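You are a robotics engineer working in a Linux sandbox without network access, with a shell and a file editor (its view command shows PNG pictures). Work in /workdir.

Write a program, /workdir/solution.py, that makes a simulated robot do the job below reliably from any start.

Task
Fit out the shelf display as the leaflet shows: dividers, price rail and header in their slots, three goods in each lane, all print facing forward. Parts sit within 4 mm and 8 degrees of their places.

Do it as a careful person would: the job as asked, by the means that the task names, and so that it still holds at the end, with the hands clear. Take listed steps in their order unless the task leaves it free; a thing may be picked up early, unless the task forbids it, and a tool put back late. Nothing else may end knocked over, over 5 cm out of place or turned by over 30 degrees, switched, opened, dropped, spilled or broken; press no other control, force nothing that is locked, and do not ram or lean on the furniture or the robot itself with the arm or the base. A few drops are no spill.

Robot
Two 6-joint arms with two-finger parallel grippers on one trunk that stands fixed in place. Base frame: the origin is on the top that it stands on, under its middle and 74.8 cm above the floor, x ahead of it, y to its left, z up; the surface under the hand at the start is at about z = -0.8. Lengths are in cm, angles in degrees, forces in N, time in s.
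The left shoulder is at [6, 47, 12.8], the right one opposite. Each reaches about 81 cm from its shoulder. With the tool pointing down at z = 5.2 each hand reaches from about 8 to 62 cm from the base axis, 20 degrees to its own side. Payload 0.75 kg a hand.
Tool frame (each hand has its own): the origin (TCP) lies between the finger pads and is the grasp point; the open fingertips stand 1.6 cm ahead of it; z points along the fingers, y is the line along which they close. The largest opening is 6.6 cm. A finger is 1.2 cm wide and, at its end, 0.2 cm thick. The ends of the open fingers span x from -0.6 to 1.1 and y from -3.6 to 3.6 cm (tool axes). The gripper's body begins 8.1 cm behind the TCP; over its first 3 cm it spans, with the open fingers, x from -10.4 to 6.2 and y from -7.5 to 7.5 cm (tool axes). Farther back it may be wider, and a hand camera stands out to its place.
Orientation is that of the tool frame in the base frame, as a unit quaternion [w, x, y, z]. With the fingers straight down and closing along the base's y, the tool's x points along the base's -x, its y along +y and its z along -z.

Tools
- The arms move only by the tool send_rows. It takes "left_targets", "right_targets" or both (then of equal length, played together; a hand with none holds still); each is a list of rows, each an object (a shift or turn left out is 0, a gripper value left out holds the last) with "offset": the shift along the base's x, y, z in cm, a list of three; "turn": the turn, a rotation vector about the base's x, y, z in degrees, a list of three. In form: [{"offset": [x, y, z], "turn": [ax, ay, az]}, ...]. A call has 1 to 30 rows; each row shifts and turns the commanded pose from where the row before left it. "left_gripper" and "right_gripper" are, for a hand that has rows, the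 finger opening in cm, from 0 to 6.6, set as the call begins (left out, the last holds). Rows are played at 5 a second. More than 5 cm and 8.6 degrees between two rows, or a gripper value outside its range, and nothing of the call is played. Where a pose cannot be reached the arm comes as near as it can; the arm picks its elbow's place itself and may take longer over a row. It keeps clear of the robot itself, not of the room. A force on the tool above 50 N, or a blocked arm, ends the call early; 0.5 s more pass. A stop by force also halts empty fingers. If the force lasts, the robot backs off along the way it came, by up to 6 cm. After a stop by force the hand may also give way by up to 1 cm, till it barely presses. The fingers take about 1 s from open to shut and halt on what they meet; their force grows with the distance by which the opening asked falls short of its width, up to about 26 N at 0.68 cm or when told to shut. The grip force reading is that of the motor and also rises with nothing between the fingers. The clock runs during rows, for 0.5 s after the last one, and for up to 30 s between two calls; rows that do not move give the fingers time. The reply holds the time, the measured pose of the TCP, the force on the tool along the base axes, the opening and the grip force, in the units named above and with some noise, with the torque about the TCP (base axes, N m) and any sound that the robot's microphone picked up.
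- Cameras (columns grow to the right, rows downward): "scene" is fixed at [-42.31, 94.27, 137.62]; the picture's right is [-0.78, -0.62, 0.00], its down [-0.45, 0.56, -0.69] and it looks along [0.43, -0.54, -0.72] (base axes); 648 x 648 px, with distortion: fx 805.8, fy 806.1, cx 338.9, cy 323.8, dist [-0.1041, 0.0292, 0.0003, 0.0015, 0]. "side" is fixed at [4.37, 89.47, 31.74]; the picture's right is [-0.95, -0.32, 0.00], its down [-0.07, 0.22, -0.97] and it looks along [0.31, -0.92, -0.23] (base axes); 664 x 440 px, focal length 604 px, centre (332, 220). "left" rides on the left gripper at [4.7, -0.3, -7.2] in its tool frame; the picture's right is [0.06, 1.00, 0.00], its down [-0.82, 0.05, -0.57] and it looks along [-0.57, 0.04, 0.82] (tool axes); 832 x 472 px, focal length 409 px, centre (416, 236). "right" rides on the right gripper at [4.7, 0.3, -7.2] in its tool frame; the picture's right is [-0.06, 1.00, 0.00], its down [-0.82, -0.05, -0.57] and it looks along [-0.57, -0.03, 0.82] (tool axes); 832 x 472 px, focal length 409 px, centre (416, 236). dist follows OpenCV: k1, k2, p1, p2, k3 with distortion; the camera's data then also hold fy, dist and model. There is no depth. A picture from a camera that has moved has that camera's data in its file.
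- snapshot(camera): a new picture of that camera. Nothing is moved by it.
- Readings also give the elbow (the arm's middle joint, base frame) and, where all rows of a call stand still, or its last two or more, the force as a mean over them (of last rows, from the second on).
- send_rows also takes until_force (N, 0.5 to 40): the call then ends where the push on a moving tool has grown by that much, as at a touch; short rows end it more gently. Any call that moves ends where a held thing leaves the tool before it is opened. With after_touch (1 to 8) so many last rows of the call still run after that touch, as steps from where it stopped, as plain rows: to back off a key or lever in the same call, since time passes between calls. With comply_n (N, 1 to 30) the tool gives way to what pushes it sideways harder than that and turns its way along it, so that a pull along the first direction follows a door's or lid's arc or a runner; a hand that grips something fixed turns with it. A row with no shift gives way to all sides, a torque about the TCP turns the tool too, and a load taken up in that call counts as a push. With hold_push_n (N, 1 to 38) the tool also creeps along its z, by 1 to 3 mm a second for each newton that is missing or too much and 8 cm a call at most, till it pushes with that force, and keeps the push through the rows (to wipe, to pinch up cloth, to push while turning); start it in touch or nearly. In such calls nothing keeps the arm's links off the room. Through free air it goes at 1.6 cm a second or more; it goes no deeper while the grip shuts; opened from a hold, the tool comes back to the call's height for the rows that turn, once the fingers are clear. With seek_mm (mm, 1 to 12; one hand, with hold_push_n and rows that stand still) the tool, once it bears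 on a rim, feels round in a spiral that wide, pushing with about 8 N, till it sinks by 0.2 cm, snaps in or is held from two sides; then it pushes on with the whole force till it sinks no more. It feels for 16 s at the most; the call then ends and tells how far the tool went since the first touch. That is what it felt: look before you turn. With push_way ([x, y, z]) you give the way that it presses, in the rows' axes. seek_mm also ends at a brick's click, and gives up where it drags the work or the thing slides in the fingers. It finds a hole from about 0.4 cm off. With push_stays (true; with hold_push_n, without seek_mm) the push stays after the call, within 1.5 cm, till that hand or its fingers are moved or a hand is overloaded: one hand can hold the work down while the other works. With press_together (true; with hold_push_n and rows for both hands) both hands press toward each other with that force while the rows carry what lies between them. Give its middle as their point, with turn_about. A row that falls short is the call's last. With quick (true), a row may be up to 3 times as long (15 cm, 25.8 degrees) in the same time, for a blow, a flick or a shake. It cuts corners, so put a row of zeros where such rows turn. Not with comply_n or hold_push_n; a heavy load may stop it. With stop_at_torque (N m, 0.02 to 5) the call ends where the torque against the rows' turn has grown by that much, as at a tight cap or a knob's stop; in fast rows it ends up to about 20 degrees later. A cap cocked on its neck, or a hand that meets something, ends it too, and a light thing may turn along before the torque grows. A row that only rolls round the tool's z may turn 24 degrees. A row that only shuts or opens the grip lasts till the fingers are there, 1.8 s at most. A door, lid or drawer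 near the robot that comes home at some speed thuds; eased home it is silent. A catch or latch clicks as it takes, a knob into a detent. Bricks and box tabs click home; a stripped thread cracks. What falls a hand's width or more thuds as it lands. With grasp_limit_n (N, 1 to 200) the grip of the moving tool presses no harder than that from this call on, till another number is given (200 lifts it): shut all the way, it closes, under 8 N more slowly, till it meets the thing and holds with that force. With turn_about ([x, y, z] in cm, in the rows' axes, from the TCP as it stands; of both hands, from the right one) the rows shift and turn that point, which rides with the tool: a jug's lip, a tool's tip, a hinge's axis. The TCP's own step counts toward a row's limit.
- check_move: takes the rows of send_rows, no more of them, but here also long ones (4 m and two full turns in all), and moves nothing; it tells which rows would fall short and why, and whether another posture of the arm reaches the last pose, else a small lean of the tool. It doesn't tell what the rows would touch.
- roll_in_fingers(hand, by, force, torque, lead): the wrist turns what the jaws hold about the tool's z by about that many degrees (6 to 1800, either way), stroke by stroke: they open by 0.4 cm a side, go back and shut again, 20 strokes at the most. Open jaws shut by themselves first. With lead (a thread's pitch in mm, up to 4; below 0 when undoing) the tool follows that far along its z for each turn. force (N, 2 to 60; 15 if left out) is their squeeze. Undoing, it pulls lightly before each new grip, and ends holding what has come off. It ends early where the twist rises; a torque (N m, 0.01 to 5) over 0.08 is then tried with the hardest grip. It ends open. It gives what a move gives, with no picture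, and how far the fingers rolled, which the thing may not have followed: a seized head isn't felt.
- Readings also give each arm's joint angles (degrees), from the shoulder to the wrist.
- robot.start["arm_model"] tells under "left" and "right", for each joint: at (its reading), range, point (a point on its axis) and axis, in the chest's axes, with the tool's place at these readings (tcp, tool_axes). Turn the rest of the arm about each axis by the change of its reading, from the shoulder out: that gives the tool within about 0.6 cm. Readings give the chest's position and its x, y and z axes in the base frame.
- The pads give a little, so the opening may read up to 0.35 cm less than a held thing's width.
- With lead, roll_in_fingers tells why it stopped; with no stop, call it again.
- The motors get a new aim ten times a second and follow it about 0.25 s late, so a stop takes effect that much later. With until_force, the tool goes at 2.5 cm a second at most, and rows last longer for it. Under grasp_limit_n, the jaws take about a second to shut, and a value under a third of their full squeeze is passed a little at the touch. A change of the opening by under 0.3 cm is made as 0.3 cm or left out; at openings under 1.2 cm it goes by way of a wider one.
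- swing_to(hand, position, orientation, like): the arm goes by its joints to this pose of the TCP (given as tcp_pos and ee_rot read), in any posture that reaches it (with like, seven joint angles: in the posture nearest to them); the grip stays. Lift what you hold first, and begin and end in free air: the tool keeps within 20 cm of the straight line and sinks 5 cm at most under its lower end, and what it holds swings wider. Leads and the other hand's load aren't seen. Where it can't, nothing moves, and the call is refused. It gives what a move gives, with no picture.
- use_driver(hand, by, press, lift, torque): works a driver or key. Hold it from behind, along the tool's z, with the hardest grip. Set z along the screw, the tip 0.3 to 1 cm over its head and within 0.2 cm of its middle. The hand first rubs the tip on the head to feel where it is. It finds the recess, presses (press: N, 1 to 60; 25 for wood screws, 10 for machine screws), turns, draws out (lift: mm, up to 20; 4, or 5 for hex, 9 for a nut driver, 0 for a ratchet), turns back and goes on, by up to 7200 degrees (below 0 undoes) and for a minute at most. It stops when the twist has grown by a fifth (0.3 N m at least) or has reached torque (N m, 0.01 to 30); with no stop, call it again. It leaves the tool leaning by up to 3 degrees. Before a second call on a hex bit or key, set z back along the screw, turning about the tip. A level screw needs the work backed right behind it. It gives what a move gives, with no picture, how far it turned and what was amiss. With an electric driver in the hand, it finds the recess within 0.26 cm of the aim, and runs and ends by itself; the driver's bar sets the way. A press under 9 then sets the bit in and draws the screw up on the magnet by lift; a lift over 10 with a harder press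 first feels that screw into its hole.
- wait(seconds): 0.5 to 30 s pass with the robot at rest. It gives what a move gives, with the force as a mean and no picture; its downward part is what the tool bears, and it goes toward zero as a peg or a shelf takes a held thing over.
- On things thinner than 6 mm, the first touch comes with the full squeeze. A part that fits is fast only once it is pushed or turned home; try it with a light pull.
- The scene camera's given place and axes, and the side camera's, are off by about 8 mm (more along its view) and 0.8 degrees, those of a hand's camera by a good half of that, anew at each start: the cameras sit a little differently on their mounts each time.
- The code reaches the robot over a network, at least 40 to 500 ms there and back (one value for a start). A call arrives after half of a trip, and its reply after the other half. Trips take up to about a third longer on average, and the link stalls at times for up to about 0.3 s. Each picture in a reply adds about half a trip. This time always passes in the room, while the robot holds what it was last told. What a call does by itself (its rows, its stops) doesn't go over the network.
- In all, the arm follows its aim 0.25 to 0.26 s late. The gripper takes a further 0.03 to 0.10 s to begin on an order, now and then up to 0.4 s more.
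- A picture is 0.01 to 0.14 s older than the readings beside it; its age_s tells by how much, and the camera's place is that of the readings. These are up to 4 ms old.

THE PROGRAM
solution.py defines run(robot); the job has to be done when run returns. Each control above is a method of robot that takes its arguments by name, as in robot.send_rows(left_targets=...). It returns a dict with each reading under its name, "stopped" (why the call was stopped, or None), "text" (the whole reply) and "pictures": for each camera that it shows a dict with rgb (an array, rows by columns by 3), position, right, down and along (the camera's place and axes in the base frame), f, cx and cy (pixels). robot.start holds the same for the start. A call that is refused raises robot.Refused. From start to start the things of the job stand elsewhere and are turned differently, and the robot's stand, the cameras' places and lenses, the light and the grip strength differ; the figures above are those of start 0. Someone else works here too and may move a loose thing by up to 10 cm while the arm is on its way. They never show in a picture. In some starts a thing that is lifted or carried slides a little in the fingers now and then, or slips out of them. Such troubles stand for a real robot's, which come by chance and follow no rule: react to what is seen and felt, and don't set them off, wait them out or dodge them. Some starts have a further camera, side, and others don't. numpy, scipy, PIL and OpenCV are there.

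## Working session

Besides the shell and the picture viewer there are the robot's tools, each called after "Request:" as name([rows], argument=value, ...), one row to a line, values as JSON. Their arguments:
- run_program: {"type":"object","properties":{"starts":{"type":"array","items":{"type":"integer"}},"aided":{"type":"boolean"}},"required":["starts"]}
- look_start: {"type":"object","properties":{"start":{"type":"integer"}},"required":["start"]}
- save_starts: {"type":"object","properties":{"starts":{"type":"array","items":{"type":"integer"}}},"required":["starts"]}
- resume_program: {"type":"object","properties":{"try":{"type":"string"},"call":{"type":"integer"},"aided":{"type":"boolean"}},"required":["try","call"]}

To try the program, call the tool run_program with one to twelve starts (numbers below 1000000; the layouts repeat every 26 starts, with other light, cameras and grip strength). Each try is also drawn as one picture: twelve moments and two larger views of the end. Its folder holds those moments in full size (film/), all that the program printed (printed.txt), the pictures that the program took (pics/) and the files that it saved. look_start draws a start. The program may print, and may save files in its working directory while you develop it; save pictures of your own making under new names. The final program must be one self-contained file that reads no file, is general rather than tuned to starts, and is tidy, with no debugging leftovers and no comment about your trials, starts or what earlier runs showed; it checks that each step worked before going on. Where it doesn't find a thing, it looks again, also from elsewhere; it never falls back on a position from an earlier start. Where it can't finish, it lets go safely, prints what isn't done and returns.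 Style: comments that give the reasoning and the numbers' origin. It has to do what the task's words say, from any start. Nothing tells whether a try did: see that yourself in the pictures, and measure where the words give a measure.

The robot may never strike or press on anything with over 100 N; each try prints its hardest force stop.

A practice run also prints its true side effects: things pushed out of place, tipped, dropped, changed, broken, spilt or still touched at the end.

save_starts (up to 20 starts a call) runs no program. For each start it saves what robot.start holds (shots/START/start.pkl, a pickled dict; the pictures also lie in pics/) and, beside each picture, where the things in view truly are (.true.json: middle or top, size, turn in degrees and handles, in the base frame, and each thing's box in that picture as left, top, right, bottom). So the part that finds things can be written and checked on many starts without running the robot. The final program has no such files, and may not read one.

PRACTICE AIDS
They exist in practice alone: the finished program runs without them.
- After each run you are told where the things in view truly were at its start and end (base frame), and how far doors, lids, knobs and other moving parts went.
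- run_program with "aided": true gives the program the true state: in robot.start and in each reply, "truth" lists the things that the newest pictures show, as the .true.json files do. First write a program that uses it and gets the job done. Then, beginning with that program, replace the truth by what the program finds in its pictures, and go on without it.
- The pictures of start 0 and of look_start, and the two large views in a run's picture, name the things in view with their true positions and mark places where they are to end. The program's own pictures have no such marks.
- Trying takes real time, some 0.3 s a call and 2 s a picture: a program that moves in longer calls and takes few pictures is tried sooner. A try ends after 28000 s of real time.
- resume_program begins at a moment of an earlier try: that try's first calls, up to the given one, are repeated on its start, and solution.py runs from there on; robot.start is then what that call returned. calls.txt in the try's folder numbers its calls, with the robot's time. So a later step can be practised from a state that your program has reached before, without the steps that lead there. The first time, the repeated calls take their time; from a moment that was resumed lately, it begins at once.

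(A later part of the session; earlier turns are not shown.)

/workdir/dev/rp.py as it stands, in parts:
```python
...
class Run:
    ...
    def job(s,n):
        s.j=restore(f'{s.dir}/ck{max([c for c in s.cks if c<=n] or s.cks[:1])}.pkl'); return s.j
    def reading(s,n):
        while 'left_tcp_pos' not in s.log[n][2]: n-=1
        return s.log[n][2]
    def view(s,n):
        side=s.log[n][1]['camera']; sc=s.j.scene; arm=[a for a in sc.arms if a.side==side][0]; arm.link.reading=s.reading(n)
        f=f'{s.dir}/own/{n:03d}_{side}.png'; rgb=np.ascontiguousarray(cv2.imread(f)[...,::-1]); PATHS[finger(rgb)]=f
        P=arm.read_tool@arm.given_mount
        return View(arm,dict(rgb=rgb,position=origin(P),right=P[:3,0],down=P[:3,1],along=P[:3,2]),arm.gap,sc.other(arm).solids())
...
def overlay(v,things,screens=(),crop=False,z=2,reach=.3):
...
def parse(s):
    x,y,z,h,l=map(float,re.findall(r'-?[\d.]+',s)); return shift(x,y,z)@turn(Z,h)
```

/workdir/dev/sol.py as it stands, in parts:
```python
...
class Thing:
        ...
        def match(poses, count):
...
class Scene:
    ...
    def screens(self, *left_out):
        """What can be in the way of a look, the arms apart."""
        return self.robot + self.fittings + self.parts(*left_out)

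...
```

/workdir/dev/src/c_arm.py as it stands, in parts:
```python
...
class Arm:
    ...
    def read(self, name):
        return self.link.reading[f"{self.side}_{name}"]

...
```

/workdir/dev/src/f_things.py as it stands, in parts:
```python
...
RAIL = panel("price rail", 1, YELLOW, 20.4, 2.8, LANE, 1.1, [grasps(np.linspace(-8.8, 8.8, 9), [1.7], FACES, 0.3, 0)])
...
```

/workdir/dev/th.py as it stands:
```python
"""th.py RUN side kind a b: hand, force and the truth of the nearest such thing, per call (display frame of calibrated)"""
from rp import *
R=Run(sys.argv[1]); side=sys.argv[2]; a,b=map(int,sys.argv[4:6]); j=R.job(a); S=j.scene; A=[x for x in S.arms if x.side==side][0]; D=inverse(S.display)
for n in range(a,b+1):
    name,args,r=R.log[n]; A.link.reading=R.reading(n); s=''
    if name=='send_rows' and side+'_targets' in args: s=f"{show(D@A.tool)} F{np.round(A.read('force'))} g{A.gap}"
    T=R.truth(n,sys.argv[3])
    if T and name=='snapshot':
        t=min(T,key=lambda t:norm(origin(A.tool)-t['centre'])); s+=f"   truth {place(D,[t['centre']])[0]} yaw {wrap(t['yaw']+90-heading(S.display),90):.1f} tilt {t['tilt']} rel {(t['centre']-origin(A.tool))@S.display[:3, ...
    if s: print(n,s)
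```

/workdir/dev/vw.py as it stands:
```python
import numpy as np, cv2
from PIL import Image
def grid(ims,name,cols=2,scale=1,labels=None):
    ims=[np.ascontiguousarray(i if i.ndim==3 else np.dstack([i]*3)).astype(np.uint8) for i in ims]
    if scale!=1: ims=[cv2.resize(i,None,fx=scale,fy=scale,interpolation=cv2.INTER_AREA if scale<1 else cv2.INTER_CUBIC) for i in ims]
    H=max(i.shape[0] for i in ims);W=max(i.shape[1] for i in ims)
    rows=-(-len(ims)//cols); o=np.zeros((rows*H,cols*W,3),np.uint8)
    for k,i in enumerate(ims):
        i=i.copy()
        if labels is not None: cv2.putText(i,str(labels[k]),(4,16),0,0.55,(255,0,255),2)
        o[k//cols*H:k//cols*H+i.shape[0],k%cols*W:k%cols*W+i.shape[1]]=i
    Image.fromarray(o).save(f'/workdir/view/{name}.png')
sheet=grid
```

```bash
cd /workdir/dev; cat > t53.py <<'EOF'
from rp import *
R=Run('036_start69'); j=R.job(280); S=j.scene
rail=[t for t in S.things if t.kind is RAIL][0]; ims=[]
for n,poses in ((286,['<24.06 -10.18 4.30 h-13.2 l0.5>','<24.14 -10.14 4.78 h-13.4 l0.7>']),):
    v=R.view(n); ims.append(cv2.resize(v.rgb.astype(np.uint8),None,fx=1.5,fy=1.5))
    for p in poses:
        rail.pose=parse(p); ims.append(cv2.resize(overlay(v,[rail],S.screens(rail)),None,fx=.75,fy=.75,interpolation=cv2.INTER_AREA))
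cv2.imwrite('/workdir/view/a.png',np.vstack(ims)[...,::-1])
EOF
python3 t53.py; sed -n '/def edge_merits/,/def fit(/p' src/f_things.py; sed -n '/def locate/,$p' src/f_things.py
```

```text
    def edge_merits(self, view, spread, screens, reach):
        """How much the view looks like the thing's border at each half pixel across its edges, `reach` cm each way,
        and by how many half pixels each row of `spread` moves the edges."""
        camera, tint = inverse(self.pose) @ view.pose, self.kind.shape.tint
        points, tangents, tinted = self.kind.shape.outline(origin(camera) / self.scale)
        seen = view.sees(place(self.pose, points * self.scale), screens)
        points, tangents, tinted = points[seen] * self.scale, tangents[seen], tinted[seen, None]
        if len(points) < 8:
            return None
        reach *= view.lens.focal[0] / norm(points - origin(camera), axis=1).mean()
        pitch = max(0.5, reach / 35)
        count = round(reach / pitch) + 6
        profiles, pixels, normals = view.cross_sections(camera, points, tangents, pitch * np.arange(-count, count + 1))
        light = profiles.min(-1) + 1
        like = np.where(tinted & (tint != WHITE), likeness(profiles, tint),
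                        likeness(profiles, WHITE) * light / ndimage.maximum_filter1d(light, 41))
        # A border is a change of colour, well above the grain, with the thing's colour on its inner side only.
        merit = norm(slope(profiles), axis=-1) * np.roll(like, 3, 1) * (1 - 0.8 * np.roll(like, -3, 1))
        peaks = merit / (merit + 8) * (merit == ndimage.maximum_filter1d(merit, 3))
        # Each is widened to what the camera's own pose may be off by.
        merit = np.max([np.roll(peaks, k, 1) * np.exp(-(k / 6)**2) for k in range(-10, 11)], 0)
        merit[:, :6] = merit[:, -6:] = 0
        moved = view.lens.project(motion(-1e-3 * spread) @ camera, points)
        return merit, 1e3 / pitch * ((moved - pixels) * normals).sum(-1)

    def fit(self, views, spread, screens):
    def locate(self, views, spread, screens, starts=shift([0])):
        """Find the pose from a rough one, setting out from each of the `starts`, which are relative to it."""
        views = sorted(views, key=lambda view: -view.sees(self.points(), screens).mean()
                       / apart(view.pose, self.pose))[:6]
        screens = [solid for solid in screens
                   if any(solid.grown(2).hides(origin(view.pose), self.points()).any() for view in views)]
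        match = self.matcher(views, screens)
        rough, trials = self.pose, []
        for self.pose in rough @ starts:
            trials.append((self.fit(views, spread, screens), match(self.pose, SAMPLES), self.pose))
        edges, colour, self.pose = max(trials, key=lambda trial: trial[0] + 2 * trial[1]
                                       - 0.04 * apart(trial[2] @ self.middle, rough @ self.middle))
        lead = colour - match(self.pose @ turn(Z, np.arange(60, 301, 30)), SAMPLES).max()
        # Glare and shade take much of the colour, so it needs only to make up what the edges lack.
        found = edges > self.least_agreement and edges + colour > (0.25 if self.placed else 0.46)
        return Sighting(edges, colour, lead, found)


def climb(score, start, width):
    """The six numbers near `start` that score highest, by differential evolution."""
    random = np.random.default_rng(0)
    trials = np.vstack([start, start + width * random.normal(size=(300, 6)) * random.uniform(0, 1.3, (300, 1))])
    for _ in range(16):
        best = trials[np.argsort(-score(trials))[:16]]
        first, second, third = random.choice(best, (3, 120))
        leaps = width * random.normal(size=first.shape) * (random.uniform(size=first.shape) < 0.1)
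        trials = np.vstack([best, first + 0.5 * (second - third) + leaps])
    return best[0]
```

View /workdir/view/a.png

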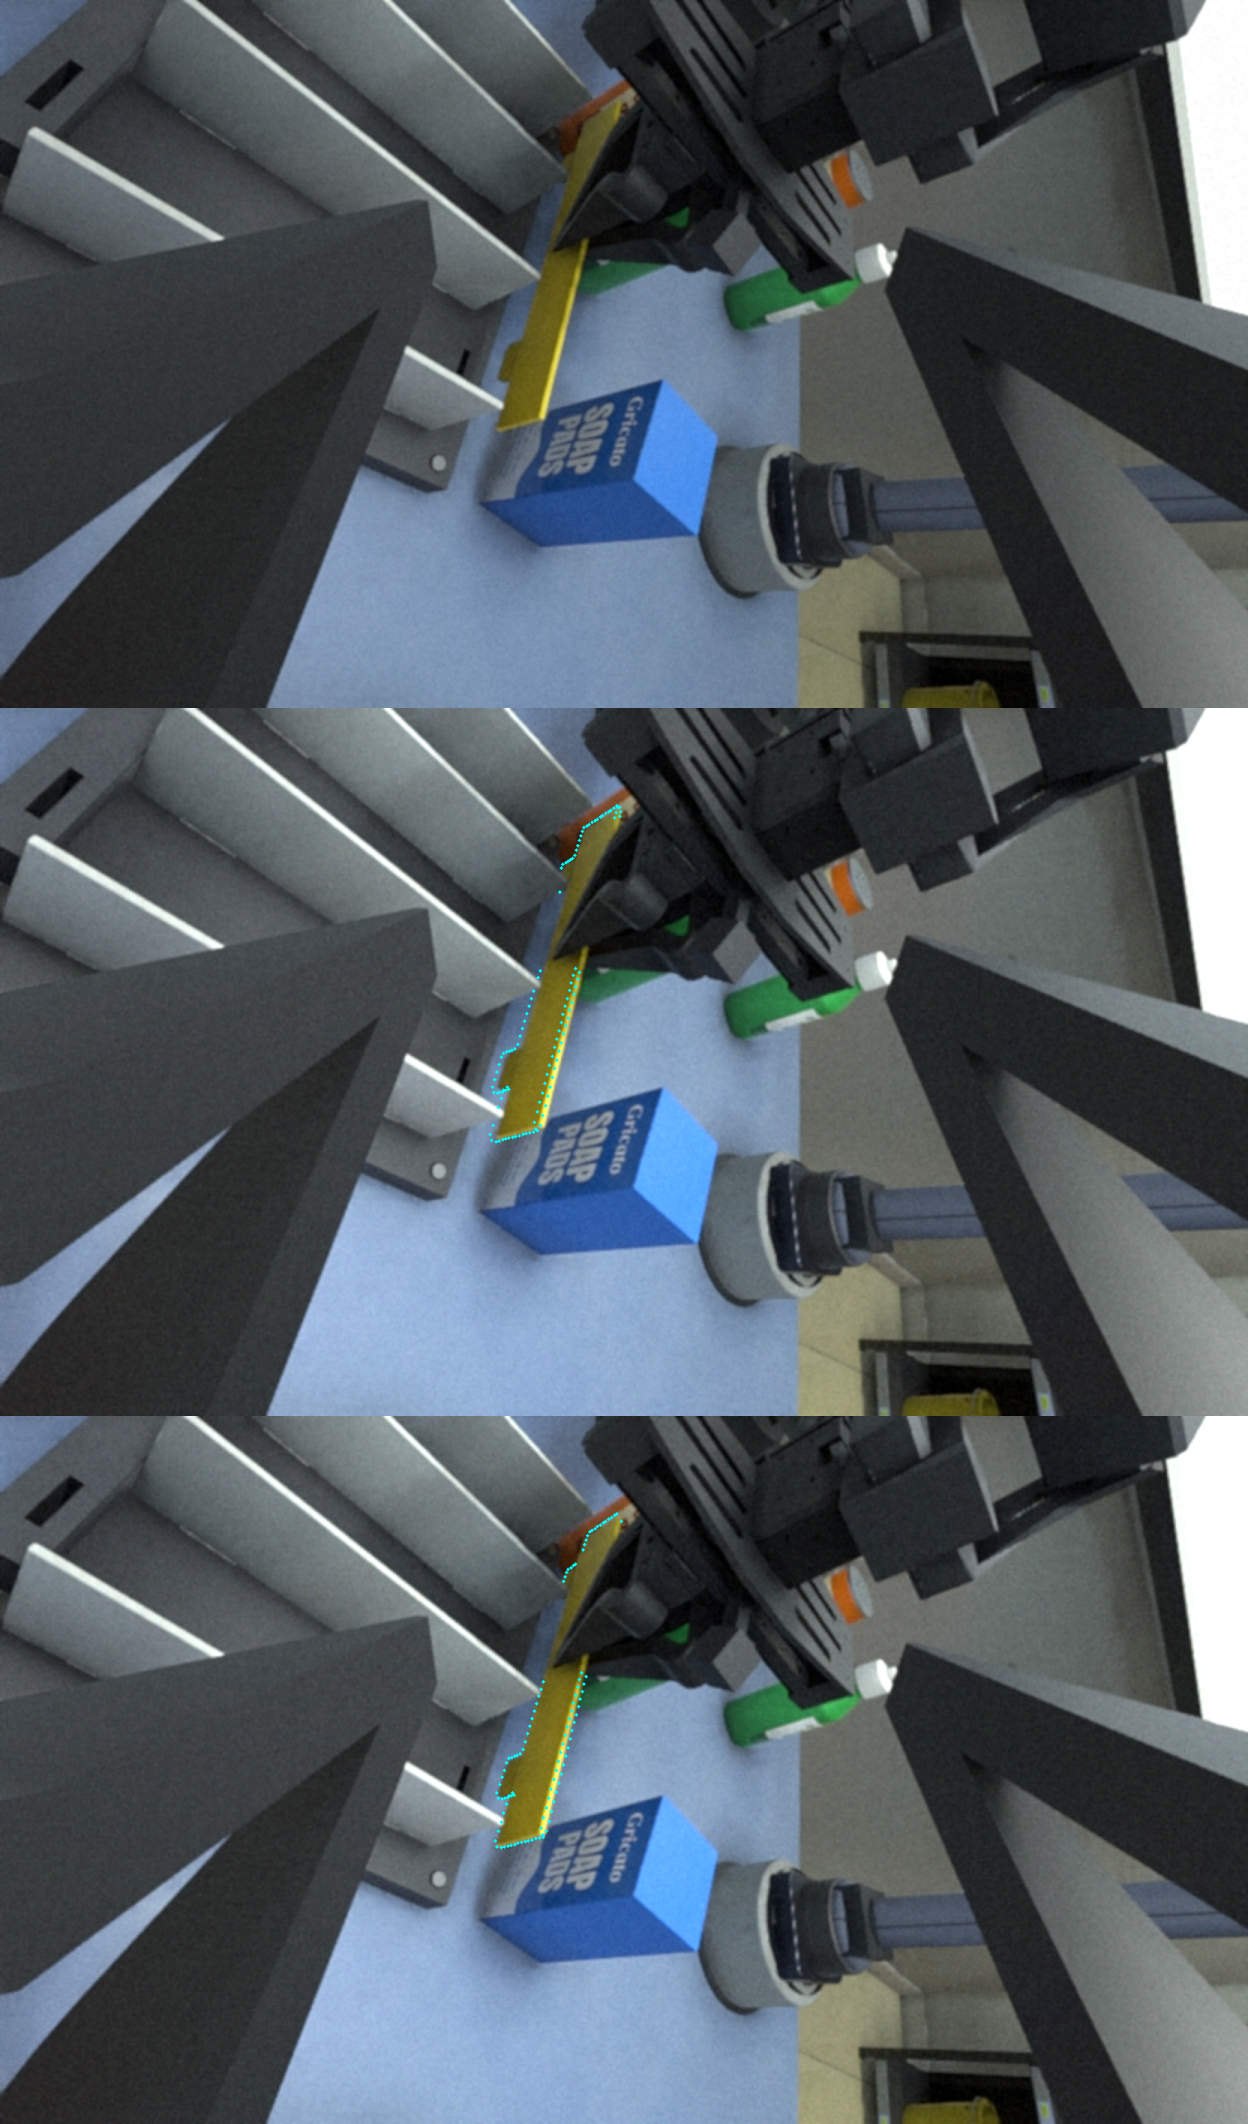

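```bash
cd /workdir/dev; sed -n '/^class View/,$p' src/d_view.py; sed -n '/def snap/,$p' src/h_move.py; sed -n '/def calibrate/,/def survey/p' src/i_find.py | head -60
```

```text
class View:
    """One picture of a hand camera; `in_front` are the solids of the other arm at that moment."""

    def __init__(self, arm, picture, gap, in_front):
        self.arm, self.lens, self.gap, self.in_front = arm, arm.lens, gap, in_front
        self.rgb = np.ascontiguousarray(picture["rgb"])
        if "dist" in picture:
            self.rgb = cv2.undistort(self.rgb, self.lens.matrix, np.asarray(picture["dist"], float))
        self.joints = drawn_joints(arm.shoulder, picture_pose(picture) @ inverse(arm.given_mount))
        self.reckon_pose()

    def reckon_pose(self):
        self.pose = self.arm.tool_at(self.joints) @ self.arm.mount

    @cached_property
    def area(self):
        return self.lens.free_area(self.arm.mount, self.gap)

    def project(self, points):
        return self.lens.project(self.pose, points)

    def sees(self, points, solids=()):
        seen = self.lens.within(self.area, self.project(points))
        seen[seen] = in_sight([*solids, *self.in_front], origin(self.pose), points[seen])
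        return seen

    def colours(self, pixels):
        flat = pixels.reshape(-1, 2)
        # cv2.remap wants a 2-D map with fewer than 2^15 columns.
        padded = np.resize(flat, (len(flat) // 1024 + 1, 1024, 2)).astype(np.float32)
        found = cv2.remap(self.rgb, padded, None, cv2.INTER_LINEAR, borderMode=cv2.BORDER_REPLICATE)
        return found.reshape(-1, 3)[:len(flat)].reshape(*pixels.shape[:-1], 3) * self.lens.balance

    def finger_colour(self):
        x, side, z = grid([0.2, 0.5, 0.8], [-1, 1], [0.8, 1.0, 1.2])
        return self.colours(self.lens.project(self.arm.mount, np.c_[x, side * self.gap / 2, z])).mean(0)

    def tinted(self, tint):
        """For each pixel of the picture at half size, how much it has the tint."""
        small = cv2.resize(self.rgb, None, fx=0.5, fy=0.5, interpolation=cv2.INTER_AREA)
        like = likeness(small * self.lens.balance, tint)
        if tint == WHITE:  # of a white panel only the lit top stands out, as a narrow bright line
            light = small.min(2)
            around = cv2.morphologyEx(light, cv2.MORPH_OPEN, np.ones((8, 8))) + 1.0
            like *= np.clip((light / around - 1.08) / 0.17, 0, 1)
        return like

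    def cross_sections(self, camera, points, tangents, steps):
        """Colours at these steps, in pixels, across the projected edges; also the edges' pixels and normals.

        Seen in the picture, an edge's inner side is on the right of its tangent; it comes first.
        """
        pixels = self.lens.project(camera, points)
        along = unit(self.lens.project(camera, points + 0.01 * tangents) - pixels)
        normals = np.stack([along[:, 1], -along[:, 0]], -1)
        lines = pixels[:, None] + steps[:, None] * normals[:, None]
        strips = lines + np.array([-1, 0, 1])[:, None, None, None] * along[:, None]
        return self.colours(strips).mean(0), pixels, normals


def picture_pose(picture):
    pose = shift(*picture["position"])
    axes = np.array([picture["right"], picture["down"], picture["along"]]).T
    pose[:3, :3] = Rotation.from_matrix(axes).as_matrix()
    return pose


def along_edge(start, end, count, inset=0.1):
    """Points along an edge, clear of its corners, each with the edge's direction."""
    start, end = np.asarray(start, float), np.asarray(end, float)
    share = np.linspace(inset, 1 - inset, count)[:, None]
    return np.hstack([start + share * (end - start), np.tile(unit(end - start), (count, 1))])


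def slope(profiles):
    """The change a pixel along profiles that are sampled every half pixel."""
    return 2 * ndimage.gaussian_filter1d(profiles, 1.3, axis=1, order=1, mode="nearest")


def likeness(rgb, tint):
    """How much colours have the tint, from 0 to 1. The limits are soft, and near black the hue is only grain."""
    hue, saturation, value = np.moveaxis(cv2.cvtColor(rgb.astype(np.float32), cv2.COLOR_RGB2HSV), -1, 0)
    if tint == WHITE:
        return np.clip((0.36 - saturation) / 0.16, 0, 1)
    middle, spread, least = tint
    shares = (saturation - least) / 0.14 + 0.5, (spread - np.abs(wrap(hue - middle))) / 6 + 0.5, value / 15 - 1
    return np.clip(shares, 0, 1).prod(0)
    def snap(self, arm):
        picture = arm.link.robot.snapshot(camera=arm.side)["pictures"][arm.side]
        return View(arm, picture, arm.gap, self.scene.other(arm).solids())

    def look(self, arm, points, distance, **wishes):
        """Go where the points can be seen and take a picture; a list of that one view, or of none."""
        if arm.gap < WIDEST - 0.4:
            arm.grip(WIDEST)
        for _ in range(2):
            joints = self.viewpoint(arm, points, distance, **wishes)
            if joints is not None:
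                with suppress(Setback):
                    self.go(arm, joints)
                    return [self.snap(arm)]
        return []
    def calibrate(self):
        """Look at the base from six sides with each hand. Gives the views."""
        scene, calibration = self.scene, Calibration(self.scene.arms)
        for wanted, arm in itertools.product((2, 6), scene.arms):
            for _ in range(10):
                if len(calibration.slots[arm]) < wanted:
                    slots = place(scene.display, SLOTS[:, :3] * scene.scale)
                    for view in self.mover.look(arm, slots, (24, 45), elevation=(48, 88),
                                                earlier=calibration.views[arm], haste=wanted < 3):
                        calibration.add(view)
            if len(calibration.slots[arm]) < wanted - 1:
                raise Setback(f"the {arm.side} camera does not find the display's base")
            self.mover.park(arm)
            scene.display, scene.scale = calibration.solve()
            if all(calibration.slots.values()):  # one arm alone leaves the display some centimetres off
                scene.furnish()
        return list(itertools.chain(*calibration.views.values()))

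    def survey(self):
```

```bash
cd /workdir/dev; python3 th.py 036_start69 right "price rail" 366 400 | cut -c1-130 | awk '!/truth/ || !s[$3 $4 $5]++'; grep -n "pressed" src/c_arm.py; cat > t54.py <<'EOF'
"""hand's sinking from touch-down to seat, and what the inspection then measures"""
from rp import *
from collections import defaultdict
S=defaultdict(list);O=defaultdict(list);Pr=defaultdict(list)
for pre in sys.argv[1:]:
  for d in sorted(glob.glob(f'/workdir/runs/{pre}_*')):
    R=Run(os.path.basename(d)); L=open(d+'/out.txt').read().split('\n'); low=[]
    for l in L:
        m=re.match(r' *\d+-(\d+) +lower (\w+) <.*?> ([-\d.]+)',l)
        if m: r=R.reading(int(m[1])); low.append((r[m[2]+'_tcp_pos'][2],r[m[2]+'_force'][2],float(m[3])))
        if re.match(r' *\d+-\d+ +bring',l): low=[]
        m=re.match(r' *\d+-\d+ +convey (div|pri|hea)',l)
        if m and low and 'None' in l:
            S[m[1]].append(low[0][0]-low[-1][0]); p=[low[0][0]-x[0] for x in low[1:] if abs(x[2]-low[1][2])<1e-3]; Pr[m[1]+' in'].append(p[-1]); Pr[m[1]+' miss']+=p[:-1]; low=[]
        m=re.match(r'OFF (div|pri|hea).* \[(.*)\]',l)
        if m: O[m[1]].append(np.array(m[2].split(),float))
for k in S: print(k,len(S[k]),np.quantile(S[k],[0,.05,.5,.95,1]),'OFF mean',np.mean(O[k],0),'sd',np.std(O[k],0),'max',np.abs(O[k]).max(0))
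for k in sorted(Pr): print(k,len(Pr[k]),np.quantile(Pr[k],[0,.05,.25,.5,.75,.95,1]))
EOF
python3 t54.py 034 035 036
```

```text
366    truth [-8.84  0.34  2.47] yaw 1.1 tilt 2 rel [-0.28 -0.06  0.08] ft [1.5, 6.1]
368 <-8.08 0.50 2.34 h-86.6 l176.0> F[-2. -1.  0.] g0.17
369 <-8.05 0.49 2.34 h-86.7 l176.0> F[-0. -1.  0.] g0.17
370 <-8.08 0.38 2.38 h-89.6 l175.5> F[-1. -2.  1.] g0.17
371 <-8.01 0.45 1.79 h-91.0 l175.9> F[-2. -4. 10.] g0.17
372 <-8.04 0.45 2.82 h-95.8 l175.6> F[-0. -0.  0.] g0.17
373 <-8.48 -0.07 2.50 h-93.9 l175.5> F[2. 5. 1.] g0.17
374    truth [-8.75 -0.05  2.57] yaw 0.1 tilt 0 rel [-0.27  0.02  0.07] ft [2.0, 5.9]
376 <-7.95 -0.10 2.05 h-94.7 l175.7> F[-0.  0.  2.] g0.17
377 <-7.90 0.02 1.67 h-87.8 l176.2> F[ 0. -4. 14.] g0.17
378 <-7.90 -0.02 2.69 h-84.9 l176.3> F[-0. -0. -0.] g0.17
379 <-8.32 0.61 2.29 h-88.8 l176.0> F[-2. -4.  1.] g0.17
380    truth [-8.57  0.5   2.57] yaw 0.1 tilt 3 rel [-0.24 -0.11  0.28] ft [1.9, 5.8]
382 <-7.83 0.71 2.09 h-90.7 l175.9> F[-2. -3. -1.] g0.17
383 <-7.78 0.78 1.64 h-90.1 l176.3> F[-0. -2. 14.] g0.06
384 <-7.83 0.81 2.82 h-93.5 l176.1> F[ 0. -0.  0.] g0.06
385 <-8.26 -0.27 2.50 h-91.6 l176.0> F[ 3.  4. -0.] g0.06
386    truth [-8.46 -0.4   2.77] yaw 0.1 tilt 3 rel [-0.2  -0.12  0.27] ft [2.2, 6.0]
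388 <-7.81 -0.27 1.96 h-93.7 l175.9> F[-2. -4.  0.] g0.06
389 <-7.79 -0.23 2.24 h-90.2 l176.3> F[ 2.  3. -0.] g0.06
390 <-7.81 -0.29 1.62 h-86.2 l176.4> F[-2. -4. 12.] g0.06
392 <-7.83 -0.34 5.53 h-90.9 l176.3> F[-1.  0. -1.] g0.06
393 <-7.83 -0.33 15.47 h-88.9 l176.2> F[ 0. -0.  0.] g0.06
394 <-7.81 -0.35 15.60 h-84.4 l176.4> F[-0.  0. -2.] g6.58
395 <-5.22 1.87 22.82 h-16.2 l149.2> F[3. 4. 1.] g6.58
396    truth [-11.17  -1.13   0.37] yaw 3.1 tilt 179 rel [ -5.95  -3.   -22.45] ft [-0.2, 3.6]
397 <-22.06 -1.45 24.07 h130.4 l145.8> F[2. 3. 0.] g6.58
398 <-22.06 -1.46 24.08 h130.2 l145.9> F[0. 2. 0.] g6.58
400 <-7.74 -3.71 18.19 h17.5 l154.8> F[-2. -2. -2.] g6.58
170:    def pressed(self):
256:        if free and not self.pressed:
284:            if lasting > 0.6 or self.pressed and (lasting > 0.25 or len(misses) > 1 and norm(misses[-1]) > 0.6):Traceback (most recent call last):
  File "/workdir/dev/t54.py", line 14, in <module>
    S[m[1]].append(low[0][0]-low[-1][0]); p=[low[0][0]-x[0] for x in low[1:] if abs(x[2]-low[1][2])<1e-3]; Pr[m[1]+' in'].append(p[-1]); Pr[m[1]+' miss']+=p[:-1]; low=[]
                                                                                                                                 ~^^^^
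IndexError: list index out of range
```

```bash
cd /workdir/dev; sed -i "s/if m and low and 'None' in l/if m and len(low)>2 and 'None' in l/" t54.py; python3 t54.py 034 035 036; sed -n '160,275p' src/c_arm.py
```

```text
div 129 [0.99 1.01 1.07 1.18 1.29] OFF mean [ 0.   -0.03 -0.02 -0.11 -0.01 -0.05] sd [0.08 0.06 0.07 0.2  0.34 0.18] max [0.37 0.16 0.21 0.58 1.23 0.65]
pri 35 [-0.92  0.91  1.06  1.16  1.19] OFF mean [ 0.01  0.04 -0.01  0.12 -0.12 -0.05] sd [0.06 0.07 0.08 0.19 0.23 0.16] max [0.2  0.28 0.32 0.45 0.56 0.49]
hea 34 [0.33 1.94 2.9  3.17 3.23] OFF mean [-0.   -0.05 -0.03 -0.18  0.19  0.02] sd [0.08 0.09 0.04 0.3  1.   0.17] max [0.23 0.23 0.12 0.7  1.8  0.45]
div in 129 [0.32 0.61 0.7  0.77 0.83 0.94 1.04]
div miss 32 [-0.04 -0.02 -0.01  0.01  0.03  0.22  0.26]
hea in 34 [0.33 0.38 0.53 0.67 0.76 0.98 1.08]
hea miss 17 [0.01 0.03 0.05 0.07 0.12 0.19 0.3 ]
pri in 35 [0.28 0.4  0.62 0.74 0.78 0.87 0.94]
pri miss 21 [-0.02 -0.02  0.    0.02  0.05  0.06  0.21]

    @property
    def tool(self):
        return self.tool_at(self.joints)

    @property
    def gap(self):
        return self.read("finger_gap")

    @property
    def pressed(self):
        """Whether the force reading is beyond what the joints' friction alone shows in free air."""
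        force = self.read("force")
        return force[Z] > 6 or norm(force[:2]) > 12

    @property
    def load_balls(self):
        return None if self.load is None else self.load.balls(self.hold)

    def grips(self, width):
        """Whether the shut fingers have something this wide between them; the pads give by 1 to 3 mm."""
        return self.gap > 0.1 and abs(self.gap + 0.15 - width) < 0.55

    def assume(self, flaws):
        """Take the seats of the six joints and the camera to be off by these shifts and turns."""
        self.flaws = flaws
        *self.seats, self.mount = self.drawn @ [motion(flaw) for flaw in flaws]

    def tool_at(self, joints):
        return link_poses(self.seats, joints)[2]

    def joints_for(self, tool, passes=2):
        """The joint readings at which the tool truly has this pose."""
        drawn = drawn_joints(self.shoulder, tool)
        joints = drawn - self.flaws[range(6), JOINT_AXES]
        for _ in range(passes):
            joints += wrap(drawn - drawn_joints(self.shoulder, self.tool_at(joints)))
        return joints

    def rooms(self, joints, solids, gap, load=None):
        """The least gaps that upper arm, forearm and hand keep from the solids, and the hand from its own shoulder."""
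        *links, tool = link_poses(self.seats, joints)
        upper, fore = (room_among(solids, place(link, balls[:, :3]), balls[:, 3])
                       for link, balls in zip(links, LINK_BALLS))
        centres, radii = hand_balls(tool, gap, load)
        # The upper arm strays a third as far from its path as the hand does, so its room counts threefold.
        return np.stack([3 * upper, fore, room_among(solids, centres, radii),
                         room_among([SHOULDER], place(inverse(links[0]), centres), radii)], -1)

    def room(self, joints, solids, gap, load=None):
        return self.rooms(joints, solids, gap, load).min(-1)

    def solids(self, joints=None, gap=None):
        *links, tool = link_poses(self.seats, self.joints if joints is None else joints)
        return ([solid.moved(link) for link, solids in zip(links, LINK_SOLIDS) for solid in solids]
                + hand_solids(tool, self.gap if gap is None else gap))

    def reset_aim(self):
        """Rows count from the commanded pose, which no reading gives; an absolute move makes it known."""
        aim = shift(z=0.5) @ self.read_tool
        orientation = np.roll(Rotation.from_matrix(aim[:3, :3]).as_quat(), 1)
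        self.link.call("swing_to", hand=self.side, position=origin(aim).tolist(),
                       orientation=orientation.tolist(), like=self.read("joint angles"))
        self.aim, self.aim_known = aim, True

    def send(self, aims, gap=None, **options):
        """Play rows that take the robot's commanded pose through `aims`."""
        # Out of a press, the commanded pose may have more than a row's length to come back.
        aims = [*blend(self.aim, aims[0], np.linspace(0, 1, int(stride(self.aim, aims[0]) / 4.5) + 2)[1:]), *aims[1:]]
        rows = [{"offset": (origin(after) - origin(before)).tolist(), "turn": rotation_between(before, after).tolist()}
                for before, after in zip([self.aim, *aims], aims)]
        if gap is not None:
            options[f"{self.side}_gripper"] = float(np.clip(gap, 0, WIDEST))
        for first in range(0, len(rows), 30):  # as many as a call takes
            self.link.call("send_rows", **{f"{self.side}_targets": rows[first:first + 30]}, **options)
            self.aim = aims[:first + 30][-1]
            if self.load is not None:
                self.load.pose = self.tool @ self.hold
            # After a stop, or rows that fell short, the robot counts on from about where the tool is.
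            if self.link.reading["stopped"] or "as far as the arm can" in self.link.reading["text"]:
                self.aim, self.aim_known = self.read_tool, False
                raise Setback(f"the {self.side} arm stopped: {self.link.reading['stopped'] or 'out of reach'}")

    def play(self, path, free=True):
        """Take the joints through `path`, a row each; `free` says that nothing will be touched."""
        if joint_room(path).min() < min(joint_room(self.joints), 0) - 2:
            raise Setback(f"the {self.side} arm cannot reach that far")
        start = self.joints
        steps = np.diff(np.vstack([start, path]), axis=0)
        # A joint with next to nothing to do is left in the middle of its friction band.
        push = np.clip(steps * len(path) / self.lag.jitter, -1, 1)
        aims = link_poses(self.drawn, path + self.lag.lead(push, path))[2]
        if self.load is not None:
            self.tipped = max(self.tipped, lean(self.tool_at(path) @ self.hold).max())
        self.send([*aims, aims[-1], aims[-1]])  # two still rows let it come to rest before it is read
        self.lag.unsettle(0.02 + 0.01 * norm(steps.sum(0)[1:5]))
        if free and not self.pressed:
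            stuck = np.abs(self.joints - start) < 0.02  # such a joint lacks more than its short way tells
            self.lag.learn(push[-1], path[-1] - self.joints + 0.12 * stuck * push[-1], path[-1, 2])

    def sweep(self, joints, speed):
        """Go straight in joint space, `speed` cm a row at most."""
        if not self.aim_known:
            with suppress(Setback):
                self.reset_aim()
        start = self.joints
        tools = self.tool_at(np.linspace(start, joints, 9))
        length = 8 * stride(tools[:-1], tools[1:]).max()
        self.play(start + eased(length, speed)[:, None] * (joints - start))

    def glide(self, tool, speed=1.0, free=True):
        """Take the tool along a straight line."""
        self.play(self.joints_for(blend(self.tool, tool, eased(stride(self.tool, tool), speed))), free)

    def settle(self, tool, point=(0, 0, 0), within=0.1):
        """Glide to `tool`, and mend what is left until `point`, which rides with it, is in place."""
```

```bash
cd /workdir/dev; sed -i "s/^            S\[m\[1\]\].append/            (low[0][0]-low[-1][0]<(2.6 if m[1]=='hea' else .97)) and print(d[14:],l[:30],low[:1],low[-3:]); S[m[1]].append/" t54.py; python3 t54.py 034 035 036 | head; python3 t48.py 033 | head -8
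```

```text
034_start69  351-367    convey price rail< [(4.8, 13.5, 0.508)] [(4.06, 1.5, 0.308), (3.69, 14.6, -0.5), (5.72, -0.5, -0.8)]
034_start74  689-700   convey header<53.03 [(11.78, 4.9, -0.15)] [(11.78, 4.9, -0.15), (11.62, 6.5, -0.15), (11.45, 1.9, -0.15)]
035_start95  739-747   convey header<50.40 [(12.52, 5.1, -0.15)] [(12.52, 5.1, -0.15), (12.22, 10.0, -0.15), (12.07, 6.5, -0.15)]
036_start69  641-660   convey price rail<2 [(4.61, 0.9, 0.508)] [(4.61, 0.9, 0.508), (3.83, 0.5, 0.308), (3.69, 16.6, -0.5)]
036_start69  674-696   convey price rail<2 [(4.24, -0.1, 0.508)] [(3.69, 2.3, 0.308), (3.63, 15.8, -0.5), (3.34, 16.9, -0.8)]
036_start69  711-733   convey price rail<2 [(4.28, 1.1, 0.508)] [(3.64, 3.4, 0.308), (3.57, 16.5, -0.5), (3.34, 16.8, -0.8)]
div 129 [0.99 1.01 1.07 1.18 1.29] OFF mean [ 0.   -0.03 -0.02 -0.11 -0.01 -0.05] sd [0.08 0.06 0.07 0.2  0.34 0.18] max [0.37 0.16 0.21 0.58 1.23 0.65]
pri 35 [-0.92  0.91  1.06  1.16  1.19] OFF mean [ 0.01  0.04 -0.01  0.12 -0.12 -0.05] sd [0.06 0.07 0.08 0.19 0.23 0.16] max [0.2  0.28 0.32 0.45 0.56 0.49]
hea 34 [0.33 1.94 2.9  3.17 3.23] OFF mean [-0.   -0.05 -0.03 -0.18  0.19  0.02] sd [0.08 0.09 0.04 0.3  1.   0.17] max [0.23 0.23 0.12 0.7  1.8  0.45]
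div in 129 [0.32 0.61 0.7  0.77 0.83 0.94 1.04]
033_start61 362 pri 6 [(15, 7), (14, 0)] True 
033_start62 200 div 8 [(15, 11), (19, 11), (19, 11)] False
033_start62 217 div 6 [(13, 11), (16, 11), (18, 11)] False
033_start66 310 pri 2 [(20, 0), (31, 0), (36, 0)] True 
033_start67 97 div 1 [(10, 0), (16, 0), (18, 0)] True 
033_start69 285 pri 5 [(17, 11), (18, 11), (16, 11)] False
033_start69 303 pri 6 [(16, 11), (20, 12), (30, 12)] False
033_start69 319 pri 8 [(19, 12), (24, 12), (27, 12)] False
```

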